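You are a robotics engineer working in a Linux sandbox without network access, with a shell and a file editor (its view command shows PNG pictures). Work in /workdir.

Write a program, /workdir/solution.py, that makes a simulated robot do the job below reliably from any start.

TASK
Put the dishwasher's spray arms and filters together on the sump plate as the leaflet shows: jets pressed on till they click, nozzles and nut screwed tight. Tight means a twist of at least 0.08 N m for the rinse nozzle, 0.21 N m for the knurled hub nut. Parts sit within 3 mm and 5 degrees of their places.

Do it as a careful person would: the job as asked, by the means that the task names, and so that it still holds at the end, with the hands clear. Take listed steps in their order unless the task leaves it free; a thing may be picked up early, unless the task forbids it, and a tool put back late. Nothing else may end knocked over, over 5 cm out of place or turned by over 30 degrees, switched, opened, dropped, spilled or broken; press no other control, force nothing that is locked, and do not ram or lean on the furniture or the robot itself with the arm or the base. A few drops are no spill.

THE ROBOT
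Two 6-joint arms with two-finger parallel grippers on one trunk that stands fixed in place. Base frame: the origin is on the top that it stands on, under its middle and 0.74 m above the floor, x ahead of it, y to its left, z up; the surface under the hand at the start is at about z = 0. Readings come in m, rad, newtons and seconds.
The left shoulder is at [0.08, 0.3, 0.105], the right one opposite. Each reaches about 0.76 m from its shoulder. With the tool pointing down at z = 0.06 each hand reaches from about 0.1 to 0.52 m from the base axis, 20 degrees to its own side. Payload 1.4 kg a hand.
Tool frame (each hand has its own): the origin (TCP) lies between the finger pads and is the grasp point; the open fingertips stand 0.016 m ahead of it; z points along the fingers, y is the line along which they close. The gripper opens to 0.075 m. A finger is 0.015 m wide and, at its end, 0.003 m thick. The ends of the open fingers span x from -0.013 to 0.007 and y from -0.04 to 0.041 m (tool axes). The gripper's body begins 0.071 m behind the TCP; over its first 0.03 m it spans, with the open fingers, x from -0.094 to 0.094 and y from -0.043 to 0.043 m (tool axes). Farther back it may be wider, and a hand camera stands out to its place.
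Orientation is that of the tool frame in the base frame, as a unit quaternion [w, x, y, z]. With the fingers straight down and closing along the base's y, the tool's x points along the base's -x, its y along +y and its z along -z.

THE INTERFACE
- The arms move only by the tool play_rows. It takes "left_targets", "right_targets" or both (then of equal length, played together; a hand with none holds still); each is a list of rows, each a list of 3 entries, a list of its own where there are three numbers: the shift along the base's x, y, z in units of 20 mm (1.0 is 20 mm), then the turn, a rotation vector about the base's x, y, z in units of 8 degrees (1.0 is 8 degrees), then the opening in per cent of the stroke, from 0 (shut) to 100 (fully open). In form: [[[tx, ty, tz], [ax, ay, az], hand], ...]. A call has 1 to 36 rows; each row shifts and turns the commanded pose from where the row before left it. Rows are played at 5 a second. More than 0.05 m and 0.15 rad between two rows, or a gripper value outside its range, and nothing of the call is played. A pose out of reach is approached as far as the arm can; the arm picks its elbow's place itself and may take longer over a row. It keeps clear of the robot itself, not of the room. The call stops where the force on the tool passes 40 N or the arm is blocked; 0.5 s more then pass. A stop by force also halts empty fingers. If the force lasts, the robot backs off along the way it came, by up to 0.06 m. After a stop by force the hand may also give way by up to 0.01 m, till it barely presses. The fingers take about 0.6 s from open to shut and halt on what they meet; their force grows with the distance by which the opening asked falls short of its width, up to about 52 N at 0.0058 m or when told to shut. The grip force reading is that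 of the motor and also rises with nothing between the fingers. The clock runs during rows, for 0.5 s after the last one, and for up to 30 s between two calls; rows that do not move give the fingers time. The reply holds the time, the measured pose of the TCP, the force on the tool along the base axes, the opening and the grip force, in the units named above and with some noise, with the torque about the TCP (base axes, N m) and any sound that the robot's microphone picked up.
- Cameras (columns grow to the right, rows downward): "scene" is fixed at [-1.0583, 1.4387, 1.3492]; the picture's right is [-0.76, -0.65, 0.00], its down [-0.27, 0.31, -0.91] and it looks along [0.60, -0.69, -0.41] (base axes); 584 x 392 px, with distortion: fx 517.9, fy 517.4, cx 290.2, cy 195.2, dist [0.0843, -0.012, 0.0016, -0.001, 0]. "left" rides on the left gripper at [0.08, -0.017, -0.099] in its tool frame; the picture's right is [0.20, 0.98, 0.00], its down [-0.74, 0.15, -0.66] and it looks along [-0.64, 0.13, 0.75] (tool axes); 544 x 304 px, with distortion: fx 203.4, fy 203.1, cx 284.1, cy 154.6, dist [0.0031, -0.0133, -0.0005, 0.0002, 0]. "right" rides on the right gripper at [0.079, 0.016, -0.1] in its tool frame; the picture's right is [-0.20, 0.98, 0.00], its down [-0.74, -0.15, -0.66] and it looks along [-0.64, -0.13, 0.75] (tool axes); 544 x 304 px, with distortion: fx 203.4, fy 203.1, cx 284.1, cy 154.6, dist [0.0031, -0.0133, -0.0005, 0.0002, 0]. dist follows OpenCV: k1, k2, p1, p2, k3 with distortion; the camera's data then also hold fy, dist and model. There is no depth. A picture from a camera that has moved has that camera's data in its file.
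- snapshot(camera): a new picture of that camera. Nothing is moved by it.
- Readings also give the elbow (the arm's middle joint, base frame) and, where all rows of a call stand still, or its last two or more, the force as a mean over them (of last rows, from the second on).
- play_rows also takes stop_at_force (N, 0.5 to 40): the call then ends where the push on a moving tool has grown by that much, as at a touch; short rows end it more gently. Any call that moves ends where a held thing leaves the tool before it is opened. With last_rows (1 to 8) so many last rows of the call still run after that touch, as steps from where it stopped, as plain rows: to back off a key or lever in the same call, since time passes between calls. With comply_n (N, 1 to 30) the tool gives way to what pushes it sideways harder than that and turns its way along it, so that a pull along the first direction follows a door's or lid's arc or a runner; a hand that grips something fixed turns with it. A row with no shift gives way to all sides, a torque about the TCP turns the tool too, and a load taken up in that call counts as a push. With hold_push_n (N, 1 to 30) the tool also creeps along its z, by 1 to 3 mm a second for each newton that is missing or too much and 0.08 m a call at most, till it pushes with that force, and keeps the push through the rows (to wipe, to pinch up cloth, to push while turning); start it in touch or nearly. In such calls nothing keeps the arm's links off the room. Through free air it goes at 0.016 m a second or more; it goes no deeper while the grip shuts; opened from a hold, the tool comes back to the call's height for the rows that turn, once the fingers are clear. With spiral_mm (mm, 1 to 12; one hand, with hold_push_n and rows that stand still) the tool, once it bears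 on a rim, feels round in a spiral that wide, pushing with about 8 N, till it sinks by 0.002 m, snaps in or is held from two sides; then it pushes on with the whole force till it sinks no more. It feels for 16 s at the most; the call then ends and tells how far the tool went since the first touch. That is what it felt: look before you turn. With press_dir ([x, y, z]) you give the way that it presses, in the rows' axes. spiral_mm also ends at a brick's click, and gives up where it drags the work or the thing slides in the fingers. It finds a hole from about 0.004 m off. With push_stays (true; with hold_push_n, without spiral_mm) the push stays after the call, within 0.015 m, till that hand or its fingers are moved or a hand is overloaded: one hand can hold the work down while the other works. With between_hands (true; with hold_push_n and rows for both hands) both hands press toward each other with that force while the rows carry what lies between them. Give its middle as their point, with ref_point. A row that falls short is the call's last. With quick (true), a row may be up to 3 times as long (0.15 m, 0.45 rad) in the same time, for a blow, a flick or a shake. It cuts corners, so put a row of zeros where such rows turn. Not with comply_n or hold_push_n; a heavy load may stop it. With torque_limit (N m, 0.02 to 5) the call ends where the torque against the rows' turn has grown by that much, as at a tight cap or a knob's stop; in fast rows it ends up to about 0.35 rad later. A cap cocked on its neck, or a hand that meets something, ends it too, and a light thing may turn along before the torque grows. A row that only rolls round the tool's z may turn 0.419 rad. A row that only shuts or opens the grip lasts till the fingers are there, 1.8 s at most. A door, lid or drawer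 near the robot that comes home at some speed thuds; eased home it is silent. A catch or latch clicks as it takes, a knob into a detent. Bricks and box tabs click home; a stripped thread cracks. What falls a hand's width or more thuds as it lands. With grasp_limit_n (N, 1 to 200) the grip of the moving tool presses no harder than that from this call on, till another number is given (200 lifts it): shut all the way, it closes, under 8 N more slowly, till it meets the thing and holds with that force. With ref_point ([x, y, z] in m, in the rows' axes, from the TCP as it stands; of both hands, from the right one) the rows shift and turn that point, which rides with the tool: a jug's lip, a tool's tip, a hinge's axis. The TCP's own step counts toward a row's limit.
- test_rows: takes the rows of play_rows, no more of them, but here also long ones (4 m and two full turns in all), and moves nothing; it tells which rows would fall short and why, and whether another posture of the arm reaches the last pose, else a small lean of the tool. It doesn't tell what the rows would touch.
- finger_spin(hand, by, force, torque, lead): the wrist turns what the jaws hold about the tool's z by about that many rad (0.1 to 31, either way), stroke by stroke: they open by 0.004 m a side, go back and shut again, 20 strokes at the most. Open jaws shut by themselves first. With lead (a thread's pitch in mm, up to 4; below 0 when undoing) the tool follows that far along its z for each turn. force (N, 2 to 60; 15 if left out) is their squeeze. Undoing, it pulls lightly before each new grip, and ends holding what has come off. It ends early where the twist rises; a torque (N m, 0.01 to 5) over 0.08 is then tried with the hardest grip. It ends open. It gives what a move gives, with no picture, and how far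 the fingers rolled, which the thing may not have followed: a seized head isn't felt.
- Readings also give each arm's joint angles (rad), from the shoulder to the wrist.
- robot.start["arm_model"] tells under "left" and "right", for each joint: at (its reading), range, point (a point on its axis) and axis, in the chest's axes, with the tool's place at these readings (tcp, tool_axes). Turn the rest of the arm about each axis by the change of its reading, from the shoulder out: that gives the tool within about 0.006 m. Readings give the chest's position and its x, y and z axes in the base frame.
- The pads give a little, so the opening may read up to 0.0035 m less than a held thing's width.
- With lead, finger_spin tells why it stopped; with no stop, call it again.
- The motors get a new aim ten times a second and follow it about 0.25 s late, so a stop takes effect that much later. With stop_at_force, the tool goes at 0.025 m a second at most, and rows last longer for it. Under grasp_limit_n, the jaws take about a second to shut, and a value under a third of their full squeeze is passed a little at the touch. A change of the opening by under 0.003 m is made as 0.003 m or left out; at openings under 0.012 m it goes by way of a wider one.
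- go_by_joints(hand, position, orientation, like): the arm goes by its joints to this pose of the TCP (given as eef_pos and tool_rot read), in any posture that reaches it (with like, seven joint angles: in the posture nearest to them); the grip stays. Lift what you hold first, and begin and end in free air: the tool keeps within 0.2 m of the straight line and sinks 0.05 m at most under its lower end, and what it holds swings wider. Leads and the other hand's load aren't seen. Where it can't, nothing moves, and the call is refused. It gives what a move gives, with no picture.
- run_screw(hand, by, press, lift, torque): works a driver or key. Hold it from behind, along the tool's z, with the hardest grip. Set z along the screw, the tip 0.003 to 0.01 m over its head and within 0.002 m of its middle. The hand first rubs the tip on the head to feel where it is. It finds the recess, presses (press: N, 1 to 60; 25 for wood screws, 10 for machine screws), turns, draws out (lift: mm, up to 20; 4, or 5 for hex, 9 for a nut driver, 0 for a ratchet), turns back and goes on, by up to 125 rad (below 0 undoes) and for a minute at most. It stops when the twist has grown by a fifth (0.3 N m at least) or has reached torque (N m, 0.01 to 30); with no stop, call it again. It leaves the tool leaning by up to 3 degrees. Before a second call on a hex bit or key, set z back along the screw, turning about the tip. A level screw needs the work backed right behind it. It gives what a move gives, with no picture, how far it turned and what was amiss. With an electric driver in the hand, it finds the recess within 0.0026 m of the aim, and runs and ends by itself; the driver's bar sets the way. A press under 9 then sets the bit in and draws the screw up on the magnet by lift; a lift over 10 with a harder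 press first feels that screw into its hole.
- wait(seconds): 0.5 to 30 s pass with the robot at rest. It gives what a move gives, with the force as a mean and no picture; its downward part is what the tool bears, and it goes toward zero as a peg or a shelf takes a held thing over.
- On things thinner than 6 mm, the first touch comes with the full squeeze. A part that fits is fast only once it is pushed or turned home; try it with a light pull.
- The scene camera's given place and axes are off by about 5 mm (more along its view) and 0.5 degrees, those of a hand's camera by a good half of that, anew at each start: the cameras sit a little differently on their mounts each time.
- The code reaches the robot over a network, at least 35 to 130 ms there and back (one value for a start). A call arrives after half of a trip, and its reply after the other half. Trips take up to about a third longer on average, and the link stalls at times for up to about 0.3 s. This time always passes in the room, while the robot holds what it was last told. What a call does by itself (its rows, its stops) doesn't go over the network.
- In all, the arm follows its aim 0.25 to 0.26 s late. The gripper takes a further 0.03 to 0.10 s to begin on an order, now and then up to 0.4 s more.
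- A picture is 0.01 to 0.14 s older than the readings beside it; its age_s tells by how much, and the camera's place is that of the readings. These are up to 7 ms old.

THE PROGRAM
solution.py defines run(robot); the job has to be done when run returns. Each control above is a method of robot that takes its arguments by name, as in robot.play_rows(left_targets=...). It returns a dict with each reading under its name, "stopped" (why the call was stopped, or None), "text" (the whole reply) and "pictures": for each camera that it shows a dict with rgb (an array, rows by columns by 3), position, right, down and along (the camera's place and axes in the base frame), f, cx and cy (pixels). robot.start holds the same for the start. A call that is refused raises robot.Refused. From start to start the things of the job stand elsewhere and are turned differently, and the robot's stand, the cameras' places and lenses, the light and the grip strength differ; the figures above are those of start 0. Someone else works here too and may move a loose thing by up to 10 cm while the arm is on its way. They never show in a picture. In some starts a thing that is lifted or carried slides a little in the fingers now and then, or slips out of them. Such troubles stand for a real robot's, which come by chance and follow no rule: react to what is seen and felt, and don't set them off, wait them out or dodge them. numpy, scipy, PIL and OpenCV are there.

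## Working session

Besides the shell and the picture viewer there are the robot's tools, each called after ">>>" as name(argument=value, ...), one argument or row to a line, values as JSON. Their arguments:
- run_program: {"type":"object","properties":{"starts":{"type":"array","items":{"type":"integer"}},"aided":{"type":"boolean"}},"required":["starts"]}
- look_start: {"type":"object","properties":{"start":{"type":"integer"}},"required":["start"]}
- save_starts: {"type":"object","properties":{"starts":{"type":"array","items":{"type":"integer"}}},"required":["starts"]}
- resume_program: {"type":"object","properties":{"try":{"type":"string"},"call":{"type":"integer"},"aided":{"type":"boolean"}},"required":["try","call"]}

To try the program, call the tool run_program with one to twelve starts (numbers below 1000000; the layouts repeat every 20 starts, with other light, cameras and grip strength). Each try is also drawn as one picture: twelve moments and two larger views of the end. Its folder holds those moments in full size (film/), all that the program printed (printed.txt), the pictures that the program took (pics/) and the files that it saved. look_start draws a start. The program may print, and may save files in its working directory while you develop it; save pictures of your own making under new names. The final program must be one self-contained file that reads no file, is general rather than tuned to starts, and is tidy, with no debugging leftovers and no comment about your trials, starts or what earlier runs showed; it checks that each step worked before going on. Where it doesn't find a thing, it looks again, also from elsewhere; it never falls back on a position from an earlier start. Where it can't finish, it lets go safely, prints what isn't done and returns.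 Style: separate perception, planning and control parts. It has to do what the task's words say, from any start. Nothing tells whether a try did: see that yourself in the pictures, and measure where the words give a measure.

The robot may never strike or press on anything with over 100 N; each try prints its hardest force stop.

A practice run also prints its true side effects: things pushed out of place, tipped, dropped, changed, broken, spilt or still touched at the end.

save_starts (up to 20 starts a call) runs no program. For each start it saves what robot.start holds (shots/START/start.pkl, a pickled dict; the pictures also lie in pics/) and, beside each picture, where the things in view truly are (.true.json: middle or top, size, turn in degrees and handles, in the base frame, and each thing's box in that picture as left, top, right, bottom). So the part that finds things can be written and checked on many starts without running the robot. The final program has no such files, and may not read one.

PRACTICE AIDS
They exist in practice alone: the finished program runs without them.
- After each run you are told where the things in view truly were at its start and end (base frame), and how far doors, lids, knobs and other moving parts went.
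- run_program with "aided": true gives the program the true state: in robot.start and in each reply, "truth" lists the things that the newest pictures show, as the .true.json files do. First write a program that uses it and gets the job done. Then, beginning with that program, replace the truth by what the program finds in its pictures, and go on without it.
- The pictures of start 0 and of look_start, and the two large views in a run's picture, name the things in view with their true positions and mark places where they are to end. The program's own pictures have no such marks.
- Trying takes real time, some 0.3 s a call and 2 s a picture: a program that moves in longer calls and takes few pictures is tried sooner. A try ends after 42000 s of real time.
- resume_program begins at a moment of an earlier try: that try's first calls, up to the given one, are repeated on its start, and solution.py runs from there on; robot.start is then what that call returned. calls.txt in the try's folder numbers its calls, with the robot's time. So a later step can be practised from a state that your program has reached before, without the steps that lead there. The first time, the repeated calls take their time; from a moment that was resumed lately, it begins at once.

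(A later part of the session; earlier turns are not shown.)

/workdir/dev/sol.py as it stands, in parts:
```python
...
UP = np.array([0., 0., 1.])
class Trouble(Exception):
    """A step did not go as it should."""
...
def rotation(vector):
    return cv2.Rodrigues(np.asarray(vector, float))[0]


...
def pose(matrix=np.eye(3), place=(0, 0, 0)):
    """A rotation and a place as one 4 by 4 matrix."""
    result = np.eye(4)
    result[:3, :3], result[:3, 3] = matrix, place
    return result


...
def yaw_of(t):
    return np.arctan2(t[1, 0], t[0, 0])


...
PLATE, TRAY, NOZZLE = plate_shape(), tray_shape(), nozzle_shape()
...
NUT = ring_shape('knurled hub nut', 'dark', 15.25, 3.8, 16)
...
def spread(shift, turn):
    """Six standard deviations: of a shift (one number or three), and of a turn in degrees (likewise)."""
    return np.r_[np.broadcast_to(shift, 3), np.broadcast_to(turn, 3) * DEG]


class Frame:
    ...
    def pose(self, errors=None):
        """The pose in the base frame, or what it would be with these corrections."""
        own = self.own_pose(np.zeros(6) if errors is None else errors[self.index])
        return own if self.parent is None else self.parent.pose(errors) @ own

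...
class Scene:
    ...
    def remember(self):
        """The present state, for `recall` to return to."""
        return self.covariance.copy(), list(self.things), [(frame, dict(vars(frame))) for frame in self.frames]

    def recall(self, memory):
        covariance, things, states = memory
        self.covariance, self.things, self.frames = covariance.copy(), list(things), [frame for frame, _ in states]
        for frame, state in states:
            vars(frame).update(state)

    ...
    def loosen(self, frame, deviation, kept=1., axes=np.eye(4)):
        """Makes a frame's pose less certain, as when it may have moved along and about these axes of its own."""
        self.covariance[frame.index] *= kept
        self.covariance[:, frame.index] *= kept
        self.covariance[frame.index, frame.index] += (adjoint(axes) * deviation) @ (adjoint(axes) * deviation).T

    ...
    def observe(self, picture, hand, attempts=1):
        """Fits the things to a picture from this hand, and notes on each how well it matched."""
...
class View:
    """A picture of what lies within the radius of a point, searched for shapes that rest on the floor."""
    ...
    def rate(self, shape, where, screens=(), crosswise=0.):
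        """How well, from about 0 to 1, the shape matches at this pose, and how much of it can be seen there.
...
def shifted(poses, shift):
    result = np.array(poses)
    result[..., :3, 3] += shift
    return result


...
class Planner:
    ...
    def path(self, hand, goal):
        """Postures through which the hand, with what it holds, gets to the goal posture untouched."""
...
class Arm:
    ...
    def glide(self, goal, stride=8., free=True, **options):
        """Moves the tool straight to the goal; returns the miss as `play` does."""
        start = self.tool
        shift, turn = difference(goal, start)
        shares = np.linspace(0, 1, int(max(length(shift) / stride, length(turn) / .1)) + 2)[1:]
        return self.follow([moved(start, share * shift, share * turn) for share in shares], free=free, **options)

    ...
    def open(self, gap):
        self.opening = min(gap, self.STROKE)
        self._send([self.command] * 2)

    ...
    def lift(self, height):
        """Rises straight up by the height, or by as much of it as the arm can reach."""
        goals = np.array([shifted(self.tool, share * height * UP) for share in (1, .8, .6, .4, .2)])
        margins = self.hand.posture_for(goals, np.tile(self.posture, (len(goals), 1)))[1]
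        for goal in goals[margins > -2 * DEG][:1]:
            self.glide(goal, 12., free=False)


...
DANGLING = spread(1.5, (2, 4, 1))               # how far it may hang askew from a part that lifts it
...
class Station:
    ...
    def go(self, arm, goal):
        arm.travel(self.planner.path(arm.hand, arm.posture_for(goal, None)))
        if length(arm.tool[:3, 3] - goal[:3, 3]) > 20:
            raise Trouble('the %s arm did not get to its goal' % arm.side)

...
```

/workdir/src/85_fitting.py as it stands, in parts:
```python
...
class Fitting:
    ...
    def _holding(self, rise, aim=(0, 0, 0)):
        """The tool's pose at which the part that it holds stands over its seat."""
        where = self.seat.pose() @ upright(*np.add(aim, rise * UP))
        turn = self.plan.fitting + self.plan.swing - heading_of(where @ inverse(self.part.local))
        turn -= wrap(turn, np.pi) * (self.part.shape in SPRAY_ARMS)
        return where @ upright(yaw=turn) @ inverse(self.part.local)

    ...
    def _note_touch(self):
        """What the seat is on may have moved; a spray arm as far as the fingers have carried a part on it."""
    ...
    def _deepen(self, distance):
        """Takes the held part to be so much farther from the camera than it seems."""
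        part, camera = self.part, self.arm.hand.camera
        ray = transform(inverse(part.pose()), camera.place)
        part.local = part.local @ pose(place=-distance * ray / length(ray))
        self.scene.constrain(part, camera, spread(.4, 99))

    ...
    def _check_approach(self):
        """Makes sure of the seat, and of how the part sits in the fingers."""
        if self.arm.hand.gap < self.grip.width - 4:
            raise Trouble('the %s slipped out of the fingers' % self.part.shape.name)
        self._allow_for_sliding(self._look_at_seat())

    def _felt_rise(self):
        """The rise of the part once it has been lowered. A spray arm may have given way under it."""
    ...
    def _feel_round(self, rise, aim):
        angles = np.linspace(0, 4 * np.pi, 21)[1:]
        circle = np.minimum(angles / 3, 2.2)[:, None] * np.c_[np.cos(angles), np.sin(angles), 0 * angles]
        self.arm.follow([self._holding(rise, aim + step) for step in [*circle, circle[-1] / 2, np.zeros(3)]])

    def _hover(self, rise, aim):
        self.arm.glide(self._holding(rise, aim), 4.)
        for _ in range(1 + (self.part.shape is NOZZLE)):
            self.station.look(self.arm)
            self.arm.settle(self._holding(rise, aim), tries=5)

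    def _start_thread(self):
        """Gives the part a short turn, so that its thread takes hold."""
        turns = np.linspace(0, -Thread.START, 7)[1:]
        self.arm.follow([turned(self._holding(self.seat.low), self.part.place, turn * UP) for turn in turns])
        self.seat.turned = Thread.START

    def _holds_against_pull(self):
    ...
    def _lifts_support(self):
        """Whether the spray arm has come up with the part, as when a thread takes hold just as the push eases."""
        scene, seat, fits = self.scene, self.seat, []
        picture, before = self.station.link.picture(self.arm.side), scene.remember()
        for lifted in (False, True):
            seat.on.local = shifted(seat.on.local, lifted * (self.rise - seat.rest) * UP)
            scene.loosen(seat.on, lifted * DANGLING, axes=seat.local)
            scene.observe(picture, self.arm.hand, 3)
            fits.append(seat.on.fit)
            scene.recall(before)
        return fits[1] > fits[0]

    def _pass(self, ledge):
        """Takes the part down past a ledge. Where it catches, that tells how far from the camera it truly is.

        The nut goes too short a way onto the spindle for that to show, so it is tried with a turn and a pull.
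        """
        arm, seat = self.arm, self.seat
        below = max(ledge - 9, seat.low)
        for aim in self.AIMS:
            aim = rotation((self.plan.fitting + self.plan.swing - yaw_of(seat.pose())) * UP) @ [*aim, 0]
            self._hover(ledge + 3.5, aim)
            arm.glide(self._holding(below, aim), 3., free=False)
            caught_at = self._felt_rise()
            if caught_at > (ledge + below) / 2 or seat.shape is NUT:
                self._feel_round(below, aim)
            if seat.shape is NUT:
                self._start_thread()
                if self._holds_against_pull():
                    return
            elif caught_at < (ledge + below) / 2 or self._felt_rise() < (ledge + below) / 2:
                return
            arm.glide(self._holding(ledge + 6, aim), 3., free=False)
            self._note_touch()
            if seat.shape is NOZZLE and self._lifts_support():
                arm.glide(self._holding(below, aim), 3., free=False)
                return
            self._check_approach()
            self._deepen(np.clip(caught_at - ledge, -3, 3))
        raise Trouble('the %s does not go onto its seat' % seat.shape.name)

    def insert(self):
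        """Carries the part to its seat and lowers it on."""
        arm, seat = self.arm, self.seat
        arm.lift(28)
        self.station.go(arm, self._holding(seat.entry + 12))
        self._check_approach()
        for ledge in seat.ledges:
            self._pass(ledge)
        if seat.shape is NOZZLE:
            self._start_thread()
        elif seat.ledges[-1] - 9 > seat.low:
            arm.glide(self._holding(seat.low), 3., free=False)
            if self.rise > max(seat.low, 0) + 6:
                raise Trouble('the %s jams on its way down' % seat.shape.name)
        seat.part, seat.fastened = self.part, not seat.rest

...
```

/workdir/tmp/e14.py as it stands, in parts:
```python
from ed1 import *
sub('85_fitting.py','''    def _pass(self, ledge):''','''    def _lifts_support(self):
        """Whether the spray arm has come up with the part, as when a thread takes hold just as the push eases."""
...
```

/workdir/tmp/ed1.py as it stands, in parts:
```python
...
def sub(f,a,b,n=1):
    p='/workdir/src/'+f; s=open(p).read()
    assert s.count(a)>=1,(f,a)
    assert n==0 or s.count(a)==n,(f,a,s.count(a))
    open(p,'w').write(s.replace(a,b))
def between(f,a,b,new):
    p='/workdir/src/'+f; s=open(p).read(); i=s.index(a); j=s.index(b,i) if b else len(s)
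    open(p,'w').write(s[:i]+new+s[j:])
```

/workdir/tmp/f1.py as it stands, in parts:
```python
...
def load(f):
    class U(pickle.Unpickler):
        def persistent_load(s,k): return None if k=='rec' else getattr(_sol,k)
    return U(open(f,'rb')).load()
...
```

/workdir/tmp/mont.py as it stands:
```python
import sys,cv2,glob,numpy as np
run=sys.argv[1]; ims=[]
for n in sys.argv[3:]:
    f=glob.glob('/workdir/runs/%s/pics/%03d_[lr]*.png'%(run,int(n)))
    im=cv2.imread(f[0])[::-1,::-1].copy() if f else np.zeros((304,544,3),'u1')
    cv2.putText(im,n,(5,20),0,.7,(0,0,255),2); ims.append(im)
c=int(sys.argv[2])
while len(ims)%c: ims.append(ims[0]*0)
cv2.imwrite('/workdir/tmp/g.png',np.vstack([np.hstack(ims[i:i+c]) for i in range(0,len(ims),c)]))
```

>>> run_program(
  starts=[186,191],
  aided=true,
)

```text
start 186: the program ran to its end; ended at 752 s after 463 calls; force stops 0; side effects: none; picture: runs/057_start186/film.png
truly, at the start (base frame, m): sump plate middle [0.335, 0.023, 0.07], turned -91.0 degrees; filter cup middle [0.45, 0.395, 0.025], turned -90.0 degrees; filter cup middle [0.445, -0.285, 0.025], turned -90.0 degrees; overflow pipe middle [0.445, -0.352, 0.051], turned -90.0 degrees; bearing bush middle [0.388, 0.418, 0.01], turned -90.0 degrees; wash arm middle [0.35, 0.278, 0.017], turned 0.0 degrees; spacer sleeve middle [0.388, 0.358, 0.016], turned -90.0 degrees; rinse arm middle [0.35, -0.215, 0.015], turned 0.0 degrees; top collar middle [0.36, -0.292, 0.008], turned -90.0 degrees; knurled hub nut middle [0.36, -0.354, 0.012], turned -90.0 degrees; wash jet middle [0.242, 0.42, 0.013], turned -90.0 degrees; wash jet middle [0.242, 0.365, 0.013], turned -90.0 degrees; wash jet middle [0.288, 0.42, 0.013], turned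 -90.0 degrees; wash jet middle [0.288, 0.365, 0.013], turned -90.0 degrees; wash jet middle [0.334, 0.42, 0.013], turned -90.0 degrees; wash jet middle [0.334, 0.365, 0.013], turned -90.0 degrees
truly, at the end (base frame, m): sump plate middle [0.335, 0.023, 0.07], turned -91.0 degrees; filter cup middle [0.45, 0.395, 0.025], turned -90.0 degrees; filter cup middle [0.445, -0.285, 0.025], turned -90.0 degrees; overflow pipe middle [0.445, -0.352, 0.051], turned -90.0 degrees; wash arm middle [0.335, 0.024, 0.077], turned -92.0 degrees; spacer sleeve middle [0.335, 0.023, 0.094], turned -149.0 degrees; rinse arm middle [0.335, 0.024, 0.117], turned 30.0 degrees; top collar middle [0.36, -0.292, 0.008], turned -90.0 degrees; knurled hub nut middle [0.36, -0.354, 0.012], turned -90.0 degrees; wash jet middle [0.242, 0.42, 0.013], turned -90.0 degrees; wash jet middle [0.242, 0.365, 0.013], turned -90.0 degrees; wash jet middle [0.288, 0.42, 0.013], turned -90.0 degrees; wash jet middle [0.288, 0.365, 0.013], turned -90.0 degrees; wash jet middle [0.334, 0.42, 0.013], turned -90.0 degrees; wash jet middle [0.334, 0.365, 0.013], turned -90.0 degrees; rinse nozzle middle [0.385, 0.053, 0.131], turned -11.0 degrees
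The rinse nozzle is tight at 0.18 N m.
Everything is fitted.

start 191: the program ran to its end; ended at 722 s after 450 calls; force stops 0; side effects: none; picture: runs/057_start191/film.png
truly, at the start (base frame, m): sump plate middle [0.333, -0.026, 0.07], turned -89.0 degrees; filter cup middle [0.457, 0.344, 0.025], turned -92.0 degrees; filter cup middle [0.431, -0.336, 0.025], turned -92.0 degrees; overflow pipe middle [0.429, -0.403, 0.051], turned -92.0 degrees; bearing bush middle [0.396, 0.369, 0.01], turned -92.0 degrees; wash arm middle [0.354, 0.23, 0.017], turned -2.0 degrees; spacer sleeve middle [0.369, 0.287, 0.016], turned 24.0 degrees; rinse arm middle [0.338, -0.263, 0.015], turned -2.0 degrees; top collar middle [0.346, -0.34, 0.008], turned -92.0 degrees; knurled hub nut middle [0.344, -0.402, 0.012], turned -92.0 degrees; wash jet middle [0.25, 0.375, 0.013], turned -92.0 degrees; wash jet middle [0.296, 0.374, 0.013], turned -92.0 degrees; wash jet middle [0.294, 0.319, 0.013], turned -92.0 degrees; wash jet middle [0.342, 0.372, 0.013], turned -92.0 degrees; wash jet middle [0.319, 0.288, 0.013], turned -168.0 degrees; rinse nozzle middle [0.286, -0.338, 0.013], turned -92.0 degrees
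truly, at the end (base frame, m): sump plate middle [0.333, -0.026, 0.07], turned -89.0 degrees; filter cup middle [0.457, 0.344, 0.025], turned -92.0 degrees; filter cup middle [0.431, -0.336, 0.025], turned -92.0 degrees; overflow pipe middle [0.429, -0.403, 0.051], turned -92.0 degrees; wash arm middle [0.333, -0.026, 0.077], turned -91.0 degrees; spacer sleeve middle [0.333, -0.026, 0.094], turned -28.0 degrees; rinse arm middle [0.333, -0.025, 0.117], turned 27.0 degrees; top collar middle [0.346, -0.34, 0.008], turned -92.0 degrees; knurled hub nut middle [0.344, -0.402, 0.012], turned -92.0 degrees; rinse nozzle middle [0.385, 0.001, 0.131], turned -10.0 degrees; rinse nozzle middle [0.239, -0.074, 0.131], turned -2.0 degrees; rinse nozzle middle [0.282, -0.052, 0.128], turned -39.0 degrees; rinse nozzle middle [0.427, 0.023, 0.131], turned -74.0 degrees; rinse parts tray middle [0.336, -0.328, 0.009], turned -92.0 degrees; wash parts tray middle [0.355, 0.292, 0.006], turned -92.0 degrees
The rinse nozzle is tight at 0.22 N m.
Everything is fitted.
```

```bash
cd /workdir; for s in 186 191; do sed -n '/STEP 13/,$p' runs/057_start$s/trace.txt | grep "STEP\|LIFTS\|felt\|TROUBLE\|placed\|tight" | cut -c1-200; done
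```

```text
[193 338s] STEP 13 rinse nozzle fill cpu 97
[217 368s]   felt rise 6.6 
[219 374s]   felt rise 6.5 
[221 376s] LIFTS False ['0.40/0.61', '0.31/0.62'] forced 0 [([0.106, 0.128], 0)]
[232 387s]   felt rise 7.7 
[234 393s]   felt rise 7.7 
[236 395s] LIFTS True ['0.34/0.46', '0.48/0.42'] forced 2 [([0.109, 0.134], 1)]
[242 403s]  placed [ 0.11  0.3   2.33  0.16  0.11 -5.07] fit 0.35/1.00 on 0.33/0.77 support [-0.03  0.15 33.59]  (true [336.  23.] z[106. 128.] yaw 33.0 tilt 0)
[242 403s] STEP 13 rinse nozzle fasten cpu 109
[320 560s]  tight 0.18 after 1144 -59/0.01/28 -59/0.00/32 -59/0.05/31 -59/0.02/30 -59/0.01/29 -59/0.02/33 -59/0.02/31 -59/0.04/30 -58/0.10/21 43/0.01/18 -19/0.05/15 
[324 563s]  placed [-0.06 -0.21 -0.17 -0.04  0.05 16.25] fit 0.43/1.00 on 0.41/0.49 support [ 0.02  0.15 32.44]  (true [336.  23.] z[106. 128.] yaw 31.0 tilt 0)
[324 563s] STEP 14 rinse nozzle fill cpu 116
[350 595s]   felt rise 7.0 
[352 601s]   felt rise 7.7 
[354 603s] LIFTS True ['0.49/0.27', '0.53/0.26'] forced 1 [([0.105, 0.13], 1)]
[360 611s]  placed [-0.12 -0.5   2.34  0.42  0.   -9.56] fit 0.52/1.00 on 0.38/0.21 support [-0.08 -0.12 31.41]  (true [336.  23.] z[106. 128.] yaw 30.0 tilt 0)
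[360 611s] STEP 15 rinse nozzle fill cpu 123
[385 642s]   felt rise 8.7 
[387 648s]   felt rise 8.3 
[389 651s] LIFTS False ['0.39/0.67', '0.37/0.68'] forced 0 [([0.106, 0.128], 0)]
[396 658s]   felt rise 7.5 
[398 664s]   felt rise 7.7 
[400 666s] LIFTS True ['0.31/0.50', '0.41/0.47'] forced 1 [([0.105, 0.134], 2)]
[406 674s]  placed [ 0.14  0.11  2.43 -0.02  0.38  1.66] fit 0.51/1.00 on 0.36/0.58 support [ 0.02 -0.21 31.26]  (true [335.  23.] z[106. 128.] yaw 30.0 tilt 0)
[406 674s] STEP 16 rinse nozzle fill cpu 136
[434 708s]   felt rise 6.6 
[436 714s]   felt rise 7.0 
[438 716s] LIFTS False ['0.55/0.45', '0.40/0.38'] forced 0 [([0.106, 0.128], 0)]
[452 729s]   felt rise 7.7 
[454 735s]   felt rise 7.7 
[456 737s] LIFTS True ['0.45/0.35', '0.55/0.33'] forced 2 [([0.097, 0.139], 6)]
[462 746s]  placed [  0.15  -0.3    2.64   0.26   0.42 -11.01] fit 0.47/1.00 on 0.56/0.28 support [-0.04 -0.11 31.69]  (true [335.  24.] z[106. 128.] yaw 30.0 tilt 0)
[170 300s] STEP 13 rinse nozzle fill cpu 86
[197 332s]   felt rise 7.5 
[199 338s]   felt rise 7.8 
[201 340s] LIFTS False ['0.36/0.44', '0.25/0.30'] forced 0 [([0.106, 0.128], 0)]
[210 349s]   felt rise 7.7 
[212 355s]   felt rise 7.7 
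[214 357s] LIFTS True ['0.19/0.36', '0.50/0.33'] forced 2 [([0.112, 0.138], 1)]
[220 366s]  placed [ -0.03  -0.14   2.17   0.05   0.18 -14.39] fit 0.45/1.00 on 0.40/0.56 support [ 0.21  0.05 33.15]  (true [333. -26.] z[106. 128.] yaw 34.0 tilt 0)
[220 366s] STEP 13 rinse nozzle fasten cpu 98
[309 528s]  tight 0.22 after 1142 -59/0.02/32 -59/0.06/30 -59/0.03/33 -59/0.03/31 -59/0.02/34 -59/0.01/31 -59/0.03/30 -59/0.07/35 -60/0.18/20 52/0.06/19 -11/0.01/15 
[313 532s]  placed [ 0.07 -0.04  0.07 -0.22 -0.1  21.49] fit 0.39/1.00 on 0.43/0.42 support [-0.15 -0.11 32.66]  (true [333. -26.] z[106. 128.] yaw 33.0 tilt 0)
[313 532s] STEP 14 rinse nozzle fill cpu 106
[339 564s]   felt rise 6.4 
[341 570s]   felt rise 7.4 
[343 572s] LIFTS False ['0.46/0.34', '0.37/0.28'] forced 0 [([0.106, 0.128], 0)]
[355 584s]   felt rise 7.7 
[357 589s]   felt rise 7.7 
[359 591s] LIFTS True ['0.32/0.29', '0.54/0.26'] forced 2 [([0.11, 0.134], 1)]
[365 600s]  placed [ -0.11  -0.56   2.44   0.42   0.15 -12.74] fit 0.50/1.00 on 0.45/0.24 support [ 0.03 -0.07 30.57] (true [ 231. -337.] z[ 4. 21.] yaw -92.0 tilt 0) (true [333. -25.] z[106. 128.] ya
[365 600s] STEP 15 rinse nozzle fill cpu 117
[383 626s]   felt rise 9.8 (true [ 231. -337.] z[ 4. 21.] yaw -92.0 tilt 0)
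[385 632s]   felt rise 9.3 (true [ 231. -337.] z[ 4. 21.] yaw -92.0 tilt 0)
[387 634s] LIFTS True ['0.46/0.48', '0.46/0.47'] forced 0 [([0.106, 0.128], 0)]
[393 643s]  placed [ 0.29  0.21  2.66 -0.06  0.34 -0.67] fit 0.40/1.00 on 0.41/0.57 support [ 0.01 -0.21 28.79] (true [ 231. -337.] z[ 4. 21.] yaw -92.0 tilt 0) (true [333. -25.] z[106. 128.] yaw 30.0
[393 643s] STEP 16 rinse nozzle fill cpu 124
[421 677s]   felt rise 8.1 
[423 683s]   felt rise 8.1 
[425 685s] LIFTS False ['0.56/0.46', '0.47/0.42'] forced 0 [([0.106, 0.128], 0)]
[439 699s]   felt rise 7.7 
[441 705s]   felt rise 7.7 
[443 707s] LIFTS True ['0.17/0.39', '0.60/0.38'] forced 2 [([0.11, 0.135], 1)]
[449 715s]  placed [ 0.25 -0.26  2.66  0.02  0.45 -8.12] fit 0.38/1.00 on 0.45/0.34 support [ 0.12 -0.08 26.25] (true [385.   1.] z[123. 140.] yaw -10.0 tilt 0) (true [333. -25.] z[106. 128.] yaw 27.0
```

```bash
cd /workdir/tmp; cat > e15.py <<'EOF'
from ed1 import *
sub('85_fitting.py','return fits[1] > fits[0]','return fits[1] > fits[0] + .05')
between('85_fitting.py','''        arm, seat = self.arm, self.seat
        below = max(ledge - 9, seat.low)''','''    def insert(self):''','''        arm, seat = self.arm, self.seat
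        below, above = max(ledge - 9, seat.low), ledge + 6
        past = (ledge + below) / 2
        for aim in self.AIMS:
            aim = rotation((self.plan.fitting + self.plan.swing - yaw_of(seat.pose())) * UP) @ [*aim, 0]
            self._hover(ledge + 3.5, aim)
            self._ease_to(below, aim)
            caught_at = self._felt_rise()
            if caught_at > past or seat.shape is NUT:
                self._feel_round(below, aim)
            if seat.shape is NUT:
                self._start_thread()
                if self._holds_against_pull():
                    return
            elif caught_at < past or self._felt_rise() < past:
                return
            self._ease_to(above, aim)
            self._note_touch()
            if seat.shape is NOZZLE and self._lifts_support():
                self._ease_to(below, aim)
                if self._felt_rise() < past:
                    return
                self._ease_to(above, aim)
            self._check_approach()
            self._deepen(np.clip(caught_at - ledge, -3, 3))
        raise Trouble('the %s does not go onto its seat' % seat.shape.name)

''')
sub('85_fitting.py','''    def _start_thread(self):''','''    def _ease_to(self, rise, aim=(0, 0, 0)):
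        self.arm.glide(self._holding(rise, aim), 3., free=False)

    def _start_thread(self):''')
sub('85_fitting.py','''        arm, seat = self.arm, self.seat
        below, above = max(ledge - 9, seat.low), ledge + 6
''','''        seat = self.seat
        below, above = max(ledge - 9, seat.low), ledge + 6
''')
sub('85_fitting.py','''            arm.glide(self._holding(seat.low), 3., free=False)
''','''            self._ease_to(seat.low)
''')
sub('85_fitting.py','''        arm, seat = self.arm, self.seat
        arm.lift(28)
        self.station.go(arm, self._holding(seat.entry + 12))''','''        seat = self.seat
        self.arm.lift(28)
        self.station.go(self.arm, self._holding(seat.entry + 12))''')
EOF
python3 e15.py; cd ..; python3 build.py; awk 'length>120' src/*; diff tmp/src_v11/85_fitting.py src/85_fitting.py; cat runs/056_start191/printed.txt; ls runs/056_start191/pics | grep png | sort -n | awk -F_ '$1>860 && $1<1130' | sed 's/_left.png/L/;s/_right.png/R/' | tr '\n' ' '
```

```text
162a163,165
>     def _ease_to(self, rise, aim=(0, 0, 0)):
>         self.arm.glide(self._holding(rise, aim), 3., free=False)
> 
177a181,192
>     def _lifts_support(self):
>         """Whether the spray arm has come up with the part, as when a thread takes hold just as the push eases."""
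>         scene, seat, fits = self.scene, self.seat, []
>         picture, before = self.station.link.picture(self.arm.side), scene.remember()
>         for lifted in (False, True):
>             seat.on.local = shifted(seat.on.local, lifted * (self.rise - seat.rest) * UP)
>             scene.loosen(seat.on, lifted * DANGLING, axes=seat.local)
>             scene.observe(picture, self.arm.hand, 3)
>             fits.append(seat.on.fit)
>             scene.recall(before)
>         return fits[1] > fits[0] + .05
> 
183,184c198,200
<         arm, seat = self.arm, self.seat
<         below = max(ledge - 9, seat.low)
---
>         seat = self.seat
>         below, above = max(ledge - 9, seat.low), ledge + 6
>         past = (ledge + below) / 2
188c204
<             arm.glide(self._holding(below, aim), 3., free=False)
---
>             self._ease_to(below, aim)
190c206
<             if caught_at > (ledge + below) / 2 or seat.shape is NUT:
---
>             if caught_at > past or seat.shape is NUT:
196c212
<             elif caught_at < (ledge + below) / 2 or self._felt_rise() < (ledge + below) / 2:
---
>             elif caught_at < past or self._felt_rise() < past:
198c214
<             arm.glide(self._holding(ledge + 6, aim), 3., free=False)
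---
>             self._ease_to(above, aim)
199a216,220
>             if seat.shape is NOZZLE and self._lifts_support():
>                 self._ease_to(below, aim)
>                 if self._felt_rise() < past:
>                     return
>                 self._ease_to(above, aim)
206,208c227,229
<         arm, seat = self.arm, self.seat
<         arm.lift(28)
<         self.station.go(arm, self._holding(seat.entry + 12))
---
>         seat = self.seat
>         self.arm.lift(28)
>         self.station.go(self.arm, self._holding(seat.entry + 12))
215c236
<             arm.glide(self._holding(seat.low), 3., free=False)
---
>             self._ease_to(seat.low)
The rinse nozzle is tight at 0.21 N m.
The rinse nozzle is tight at 0.20 N m.
Trying again, because the rinse nozzle does not go onto its seat.
The rinse nozzle is tight at 0.20 N m.
The rinse nozzle is tight at 0.20 N m.
The knurled hub nut is tight at 0.41 N m.
Everything is fitted.
863R 865R 867R 869R 875R 882R 884R 886R 888R 894R 902R 904R 906R 908R 914R 921R 923R 925R 927R 933R 940R 942R 944R 946R 952R 960R 962R 964R 966R 972R 976R 978R 980R 982R 988R 995R 997R 999R 1002R 1006R 1016R 1019R 1021R 1023R 1026R 1028R 1038R 1045R 1052R 1055R 1057R 1064R 1068R 1070R 1072R 1074R 1080R 1085R 1090R 1093R 1095R 1098R 1102R 1108R 1114R 1121R 1127R 
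```

```bash
cd /workdir/tmp; ls ../runs/056_start191/pics | grep png | sort -n | awk -F_ '$1>770 && $1<866' | sed 's/_left.png/L/;s/_right.png/R/' | tr '\n' ' '; cat > zoom.py <<'EOF'
import cv2,numpy as np,sys,glob
ims=[]
for n in sys.argv[3:]:
    im=cv2.imread(glob.glob('/workdir/runs/%s/pics/%s_[lr]*.png'%(sys.argv[1],n))[0])[::-1,::-1]
    im=cv2.resize(im[125:245,205:315],None,fx=3,fy=3,interpolation=cv2.INTER_CUBIC).copy(); cv2.putText(im,str(n),(5,25),0,.9,(0,0,255),2); ims.append(im)
c=int(sys.argv[2])
while len(ims)%c: ims.append(ims[0]*0)
cv2.imwrite('/workdir/tmp/g.png',np.vstack([np.hstack(ims[i:i+c]) for i in range(0,len(ims),c)]))
EOF
python3 zoom.py 056_start191 5 863 869 882 888 902 908 921 927 940 946 960 966 976 982 995 1019 1023 1026 1028 1038
```

```text
778L 784L 790L 795L 802L 812L 825L 829R 831R 834R 837R 839R 841R 844R 846R 848R 850R 856R 863R 865R 
```

View /workdir/tmp/g.png

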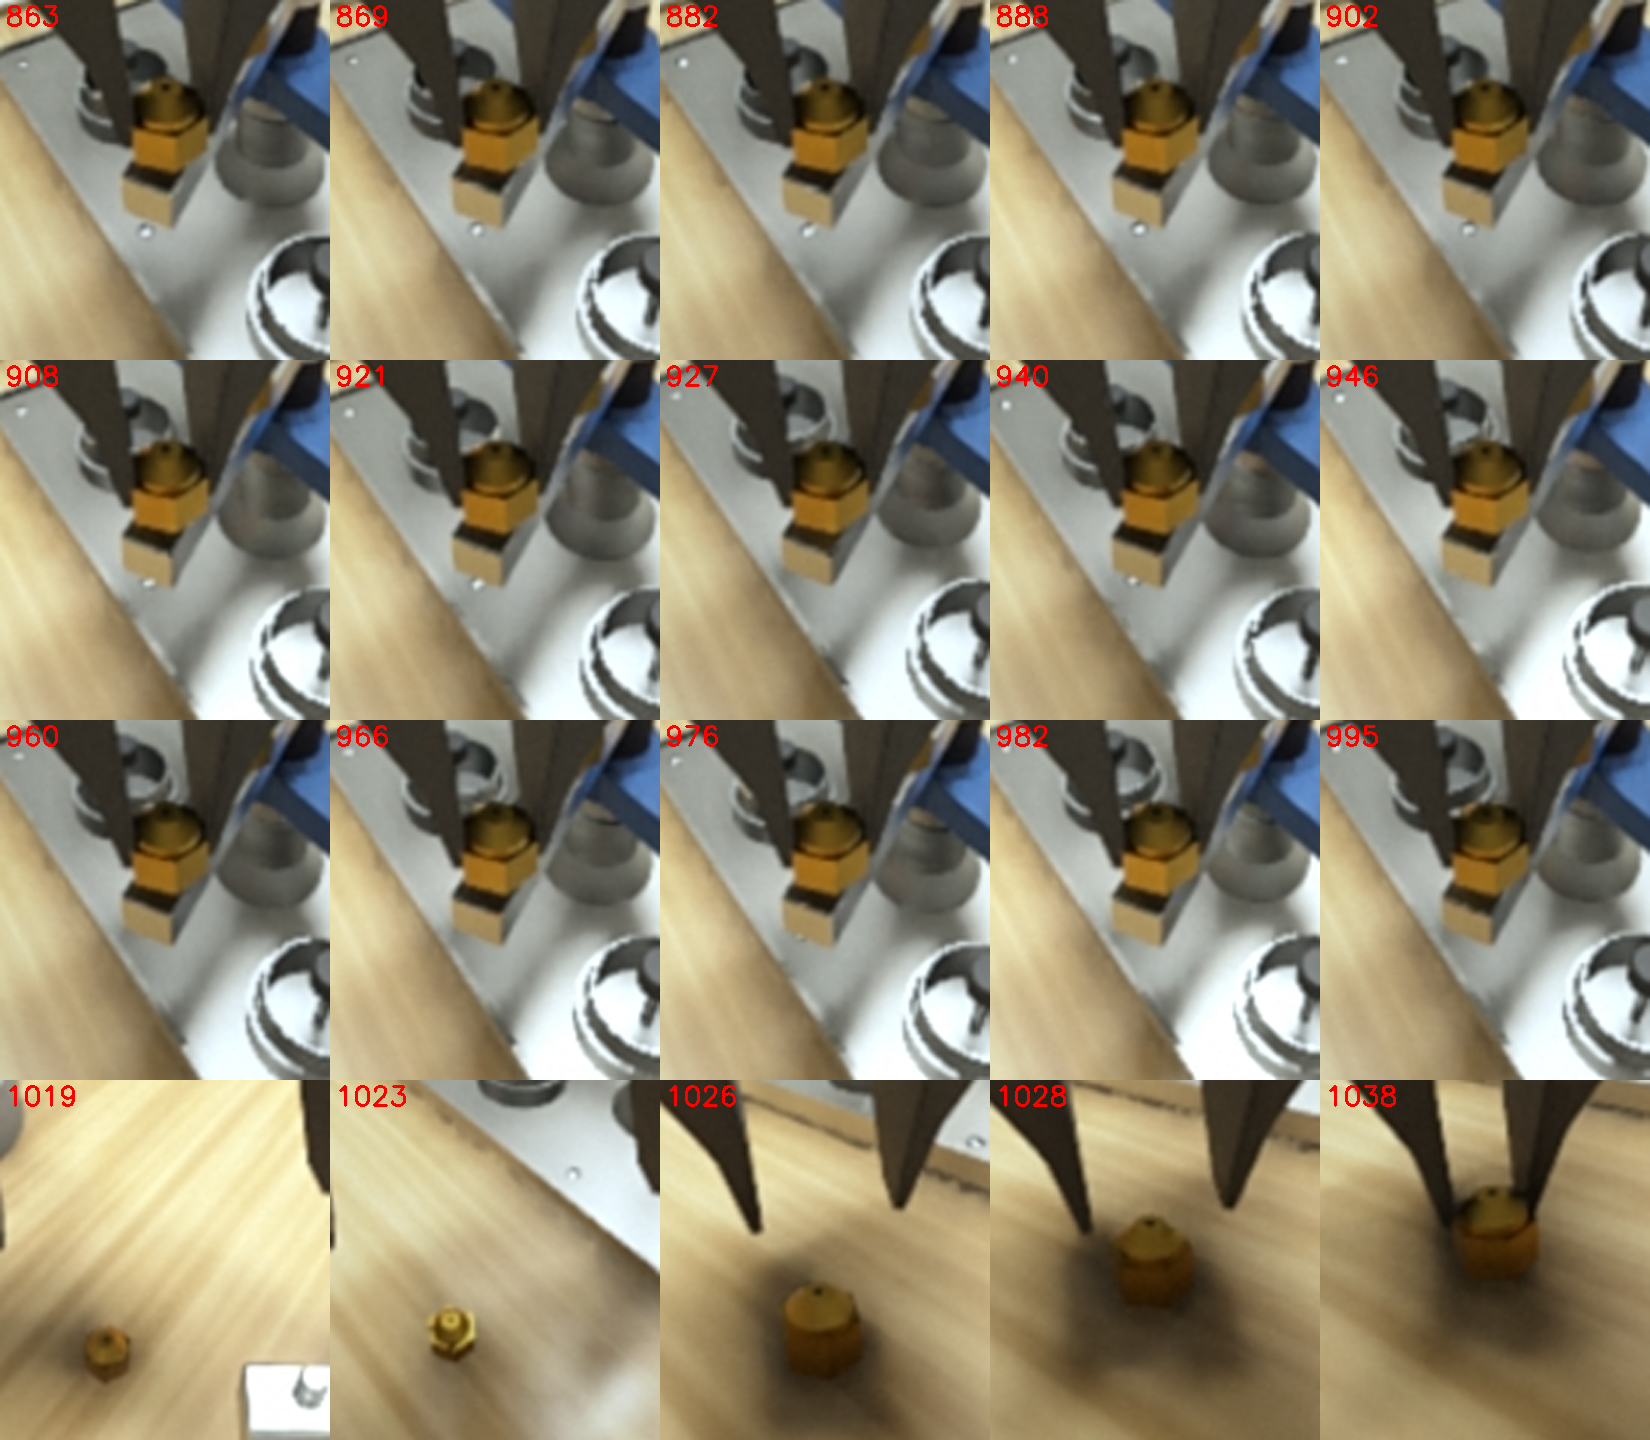

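```bash
cd /workdir/tmp; python3 zoom.py 056_start191 5 839 841 844 846 848 850 856 863 865 867 997 999 1045 1052 1055 1057 1064 1068 1070 1080; cp g.png g1.png; python3 mont.py 056_start191 3 841 848 856 863 999 1002;  python3 - <<'EOF'
import json,numpy as np
for n in (839,841,844,846,848,850,856,863,865,867,869,875,882,884,886,888,894,902,908,921,927,940,946,960,966,976,982,995,997,999):
    j=json.load(open('/workdir/runs/056_start191/pics/%d_right.json'%n)); print(n,np.round(np.array(j['position'])*1e3,1),np.round(j['along'],3))
EOF
```

```text
839 [ 202.1 -173.9  235.1] [ 0.365  0.674 -0.642]
841 [ 202.7 -173.   234.3] [ 0.36   0.675 -0.644]
844 [ 202.2 -173.5  227.3] [ 0.365  0.675 -0.641]
846 [ 202.4 -173.6  225.5] [ 0.362  0.679 -0.638]
848 [ 203.8 -171.6  233. ] [ 0.356  0.67  -0.651]
850 [ 203.7 -170.2  233.2] [ 0.354  0.668 -0.654]
856 [ 202.3 -168.8  234.2] [ 0.358  0.67  -0.651]
863 [ 200.8 -170.2  226.4] [ 0.366  0.682 -0.633]
865 [ 200.9 -169.8  225.8] [ 0.369  0.678 -0.636]
867 [ 202.3 -168.4  233.4] [ 0.357  0.666 -0.655]
869 [ 201.9 -166.5  232.6] [ 0.359  0.666 -0.654]
875 [ 201.  -165.   233.3] [ 0.36   0.665 -0.655]
882 [ 199.5 -166.7  227.1] [ 0.369  0.674 -0.641]
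884 [ 199.3 -165.6  227.7] [ 0.368  0.667 -0.648]
886 [ 201.9 -163.2  234.6] [ 0.354  0.655 -0.668]
888 [ 199.1 -164.3  229.8] [ 0.368  0.664 -0.651]
894 [ 199.1 -164.   232. ] [ 0.368  0.666 -0.649]
902 [ 197.6 -164.9  226.1] [ 0.374  0.67  -0.641]
908 [ 199.5 -161.3  231.6] [ 0.361  0.653 -0.666]
921 [ 196.5 -162.   226.3] [ 0.375  0.659 -0.652]
927 [ 198.7 -155.4  235.4] [ 0.362  0.618 -0.697]
940 [ 197.  -158.8  230.9] [ 0.374  0.639 -0.672]
946 [ 202.6 -157.4  238.9] [ 0.35   0.624 -0.699]
960 [ 200.7 -158.9  231.5] [ 0.359  0.632 -0.687]
966 [ 201.8 -159.7  232.1] [ 0.356  0.629 -0.691]
976 [ 200.6 -160.   231.5] [ 0.365  0.636 -0.679]
982 [ 203.2 -153.5  240.8] [ 0.346  0.604 -0.718]
995 [ 201. -156.  233.] [ 0.353  0.619 -0.702]
997 [ 200.2 -155.7  230.8] [ 0.355  0.615 -0.704]
999 [ 204.3 -153.2  238.1] [ 0.336  0.596 -0.729]
```

View /workdir/tmp/g1.png

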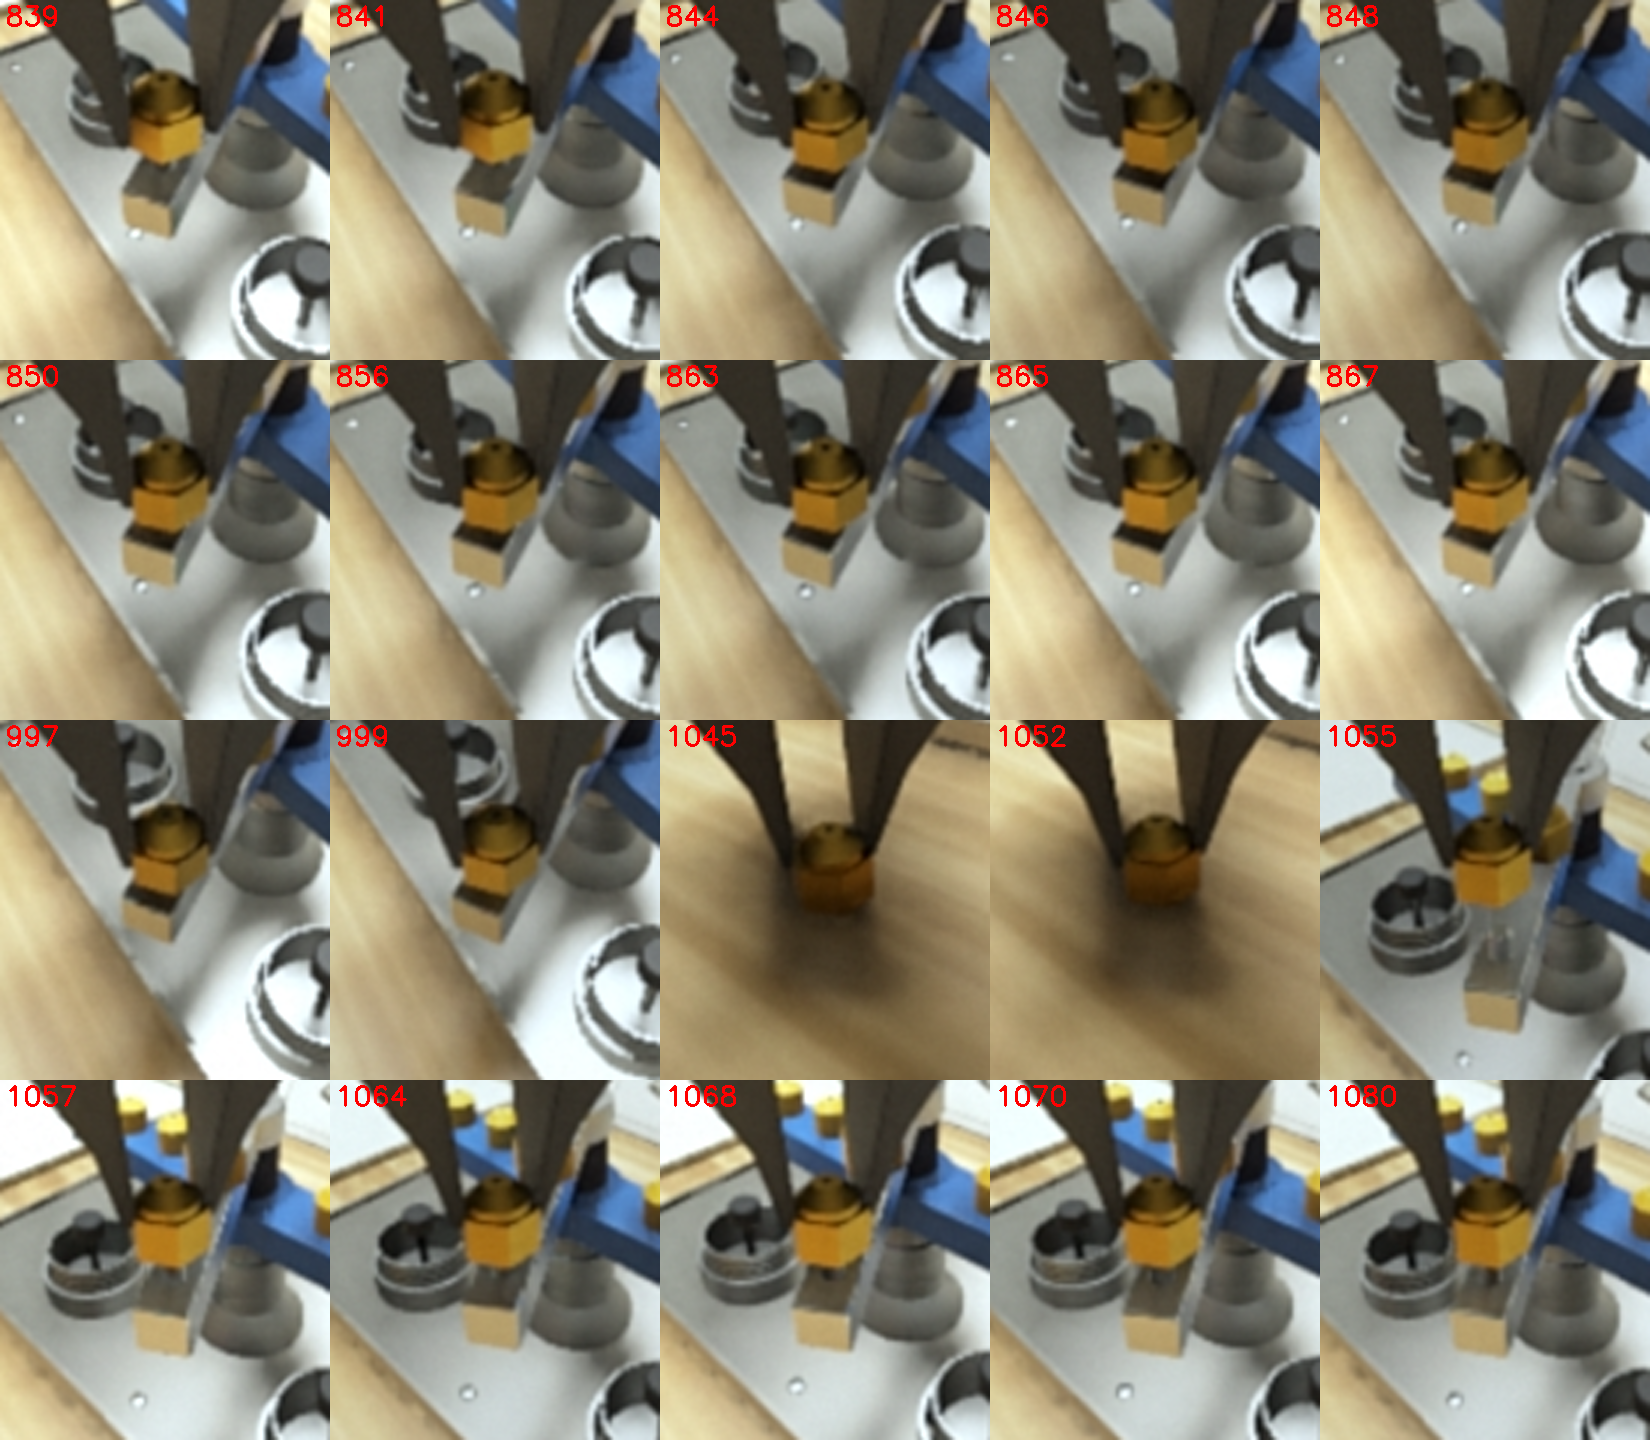

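View /workdir/tmp/g.png

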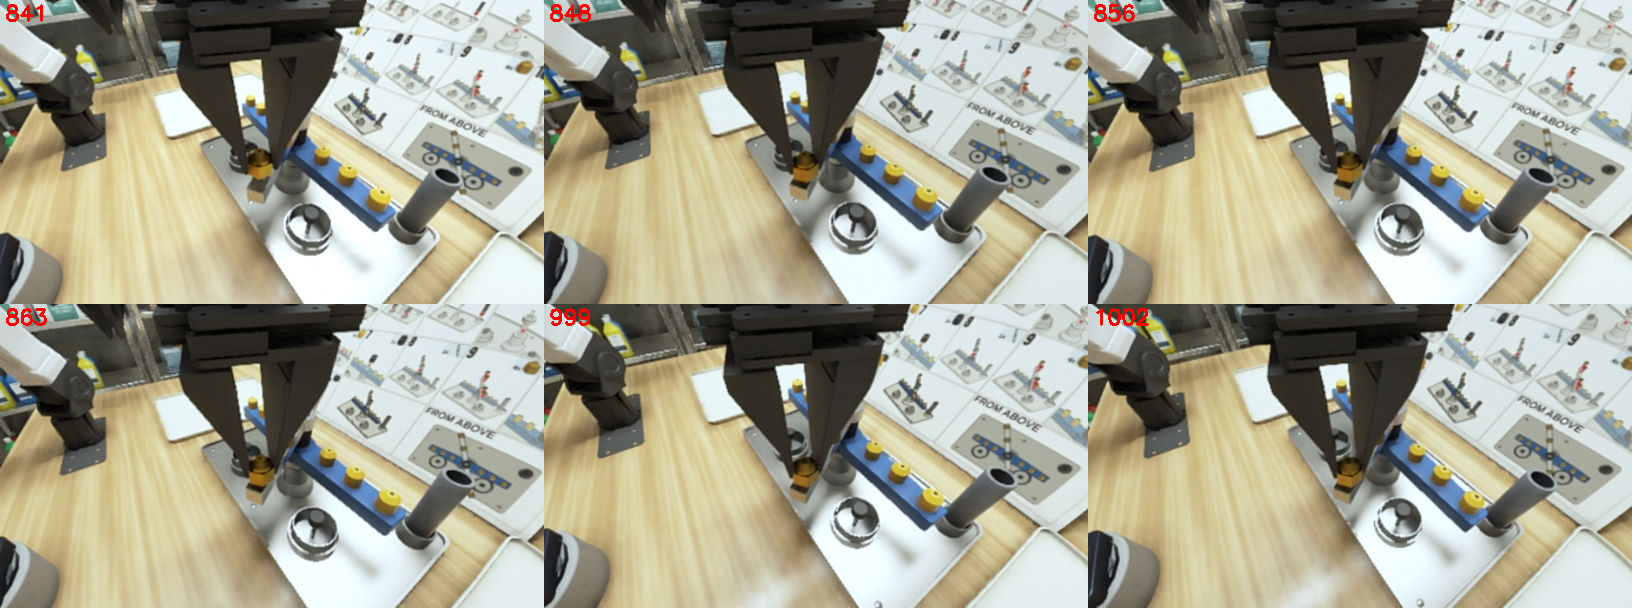

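```bash
cd /workdir/tmp; cat > i6.py <<'EOF'
import sys; sys.path.insert(0,'/workdir/dev')
from dbg import *
import dbg,glob,sol
class U(pickle.Unpickler):
    def persistent_load(s,k): return None if k=='rec' else getattr(sol,k)
for fn in sorted(sum((glob.glob('/workdir/runs/%s*/lift_*.pkl'%r) for r in sys.argv[1:]),[])):
    f,pic,T=U(open(fn,'rb')).load(); scene,seat=f.scene,f.seat; before=scene.remember(); out=[]
    rest=seat.pose()[2,3]; r0=f.rise
    for lift,dev in ((0,0*DANGLING),(r0-2,DANGLING),(7,spread((1,1,3),(2,3,1)))):
        seat.on.local=shifted(seat.on.local,lift*UP); scene.loosen(seat.on,dev,axes=seat.local)
        scene.observe(pic,f.arm.hand,3)
        m=View(pic,f.arm.hand,seat.on.place,0).rate(seat.on.shape,seat.on.pose(),[(f.part.shape,f.part.pose())],crosswise=6)[0]
        out.append('fit %.2f x %.2f lift %4.1f'%(seat.on.fit,m,seat.pose()[2,3]-rest)); scene.recall(before)
    print(fn[14:],'x=%4d'%seat.local[0,3],'rise %.1f'%r0,' | '.join(out),[(t['foot_top_z'],t['tilt']) for t in T],flush=True)
EOF
python3 i6.py 057
```

```text
057_start186/lift_221.pkl x= -58 rise 13.6 fit 0.40 x 0.36 lift  0.2 | fit 0.31 x 0.26 lift  7.8 | fit 0.40 x 0.37 lift  2.2 [([0.106, 0.128], 0)]
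057_start186/lift_236.pkl x= -58 rise 9.1 fit 0.34 x 0.27 lift  0.4 | fit 0.48 x 0.38 lift  7.1 | fit 0.43 x 0.26 lift  4.9 [([0.109, 0.134], 1)]
057_start186/lift_354.pkl x= 106 rise 5.8 fit 0.49 x 0.38 lift  0.8 | fit 0.53 x 0.43 lift  3.0 | fit 0.53 x 0.42 lift  3.1 [([0.105, 0.13], 1)]
057_start186/lift_389.pkl x=-106 rise 13.0 fit 0.39 x 0.30 lift  0.1 | fit 0.36 x 0.25 lift  3.5 | fit 0.38 x 0.27 lift  0.9 [([0.106, 0.128], 0)]
057_start186/lift_400.pkl x=-106 rise 7.2 fit 0.32 x 0.19 lift  1.3 | fit 0.41 x 0.38 lift  4.8 | fit 0.41 x 0.37 lift  4.8 [([0.105, 0.134], 2)]
057_start186/lift_438.pkl x=  58 rise 15.6 fit 0.55 x 0.43 lift  0.2 | fit 0.36 x 0.26 lift 11.8 | fit 0.56 x 0.44 lift  0.7 [([0.106, 0.128], 0)]
057_start186/lift_456.pkl x=  58 rise 9.1 fit 0.45 x 0.25 lift  0.0 | fit 0.55 x 0.23 lift  6.9 | fit 0.56 x 0.24 lift  6.7 [([0.097, 0.139], 6)]
057_start191/lift_201.pkl x= -58 rise 15.9 fit 0.37 x 0.40 lift  0.3 | fit 0.29 x 0.24 lift 12.3 | fit 0.35 x 0.39 lift  0.9 [([0.106, 0.128], 0)]
057_start191/lift_214.pkl x= -58 rise 12.6 fit 0.24 x 0.07 lift  0.1 | fit 0.49 x 0.38 lift  9.8 | fit 0.50 x 0.39 lift  9.2 [([0.112, 0.138], 1)]
057_start191/lift_343.pkl x= 106 rise 15.7 fit 0.46 x 0.41 lift -0.0 | fit 0.39 x 0.30 lift 10.8 | fit 0.49 x 0.40 lift  2.0 [([0.106, 0.128], 0)]
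057_start191/lift_359.pkl x= 106 rise 8.5 fit 0.33 x 0.26 lift  0.5 | fit 0.54 x 0.47 lift  4.7 | fit 0.51 x 0.40 lift  5.2 [([0.11, 0.134], 1)]
057_start191/lift_387.pkl x=-106 rise 14.8 fit 0.46 x 0.42 lift  0.3 | fit 0.46 x 0.36 lift  5.6 | fit 0.46 x 0.41 lift  1.1 [([0.106, 0.128], 0)]
057_start191/lift_425.pkl x=  58 rise 14.4 fit 0.56 x 0.45 lift  0.1 | fit 0.50 x 0.36 lift  9.5 | fit 0.56 x 0.43 lift  0.6 [([0.106, 0.128], 0)]
057_start191/lift_443.pkl x=  58 rise 8.2 fit 0.19 x 0.07 lift  0.4 | fit 0.57 x 0.35 lift  6.0 | fit 0.60 x 0.34 lift  5.5 [([0.11, 0.135], 1)]
```

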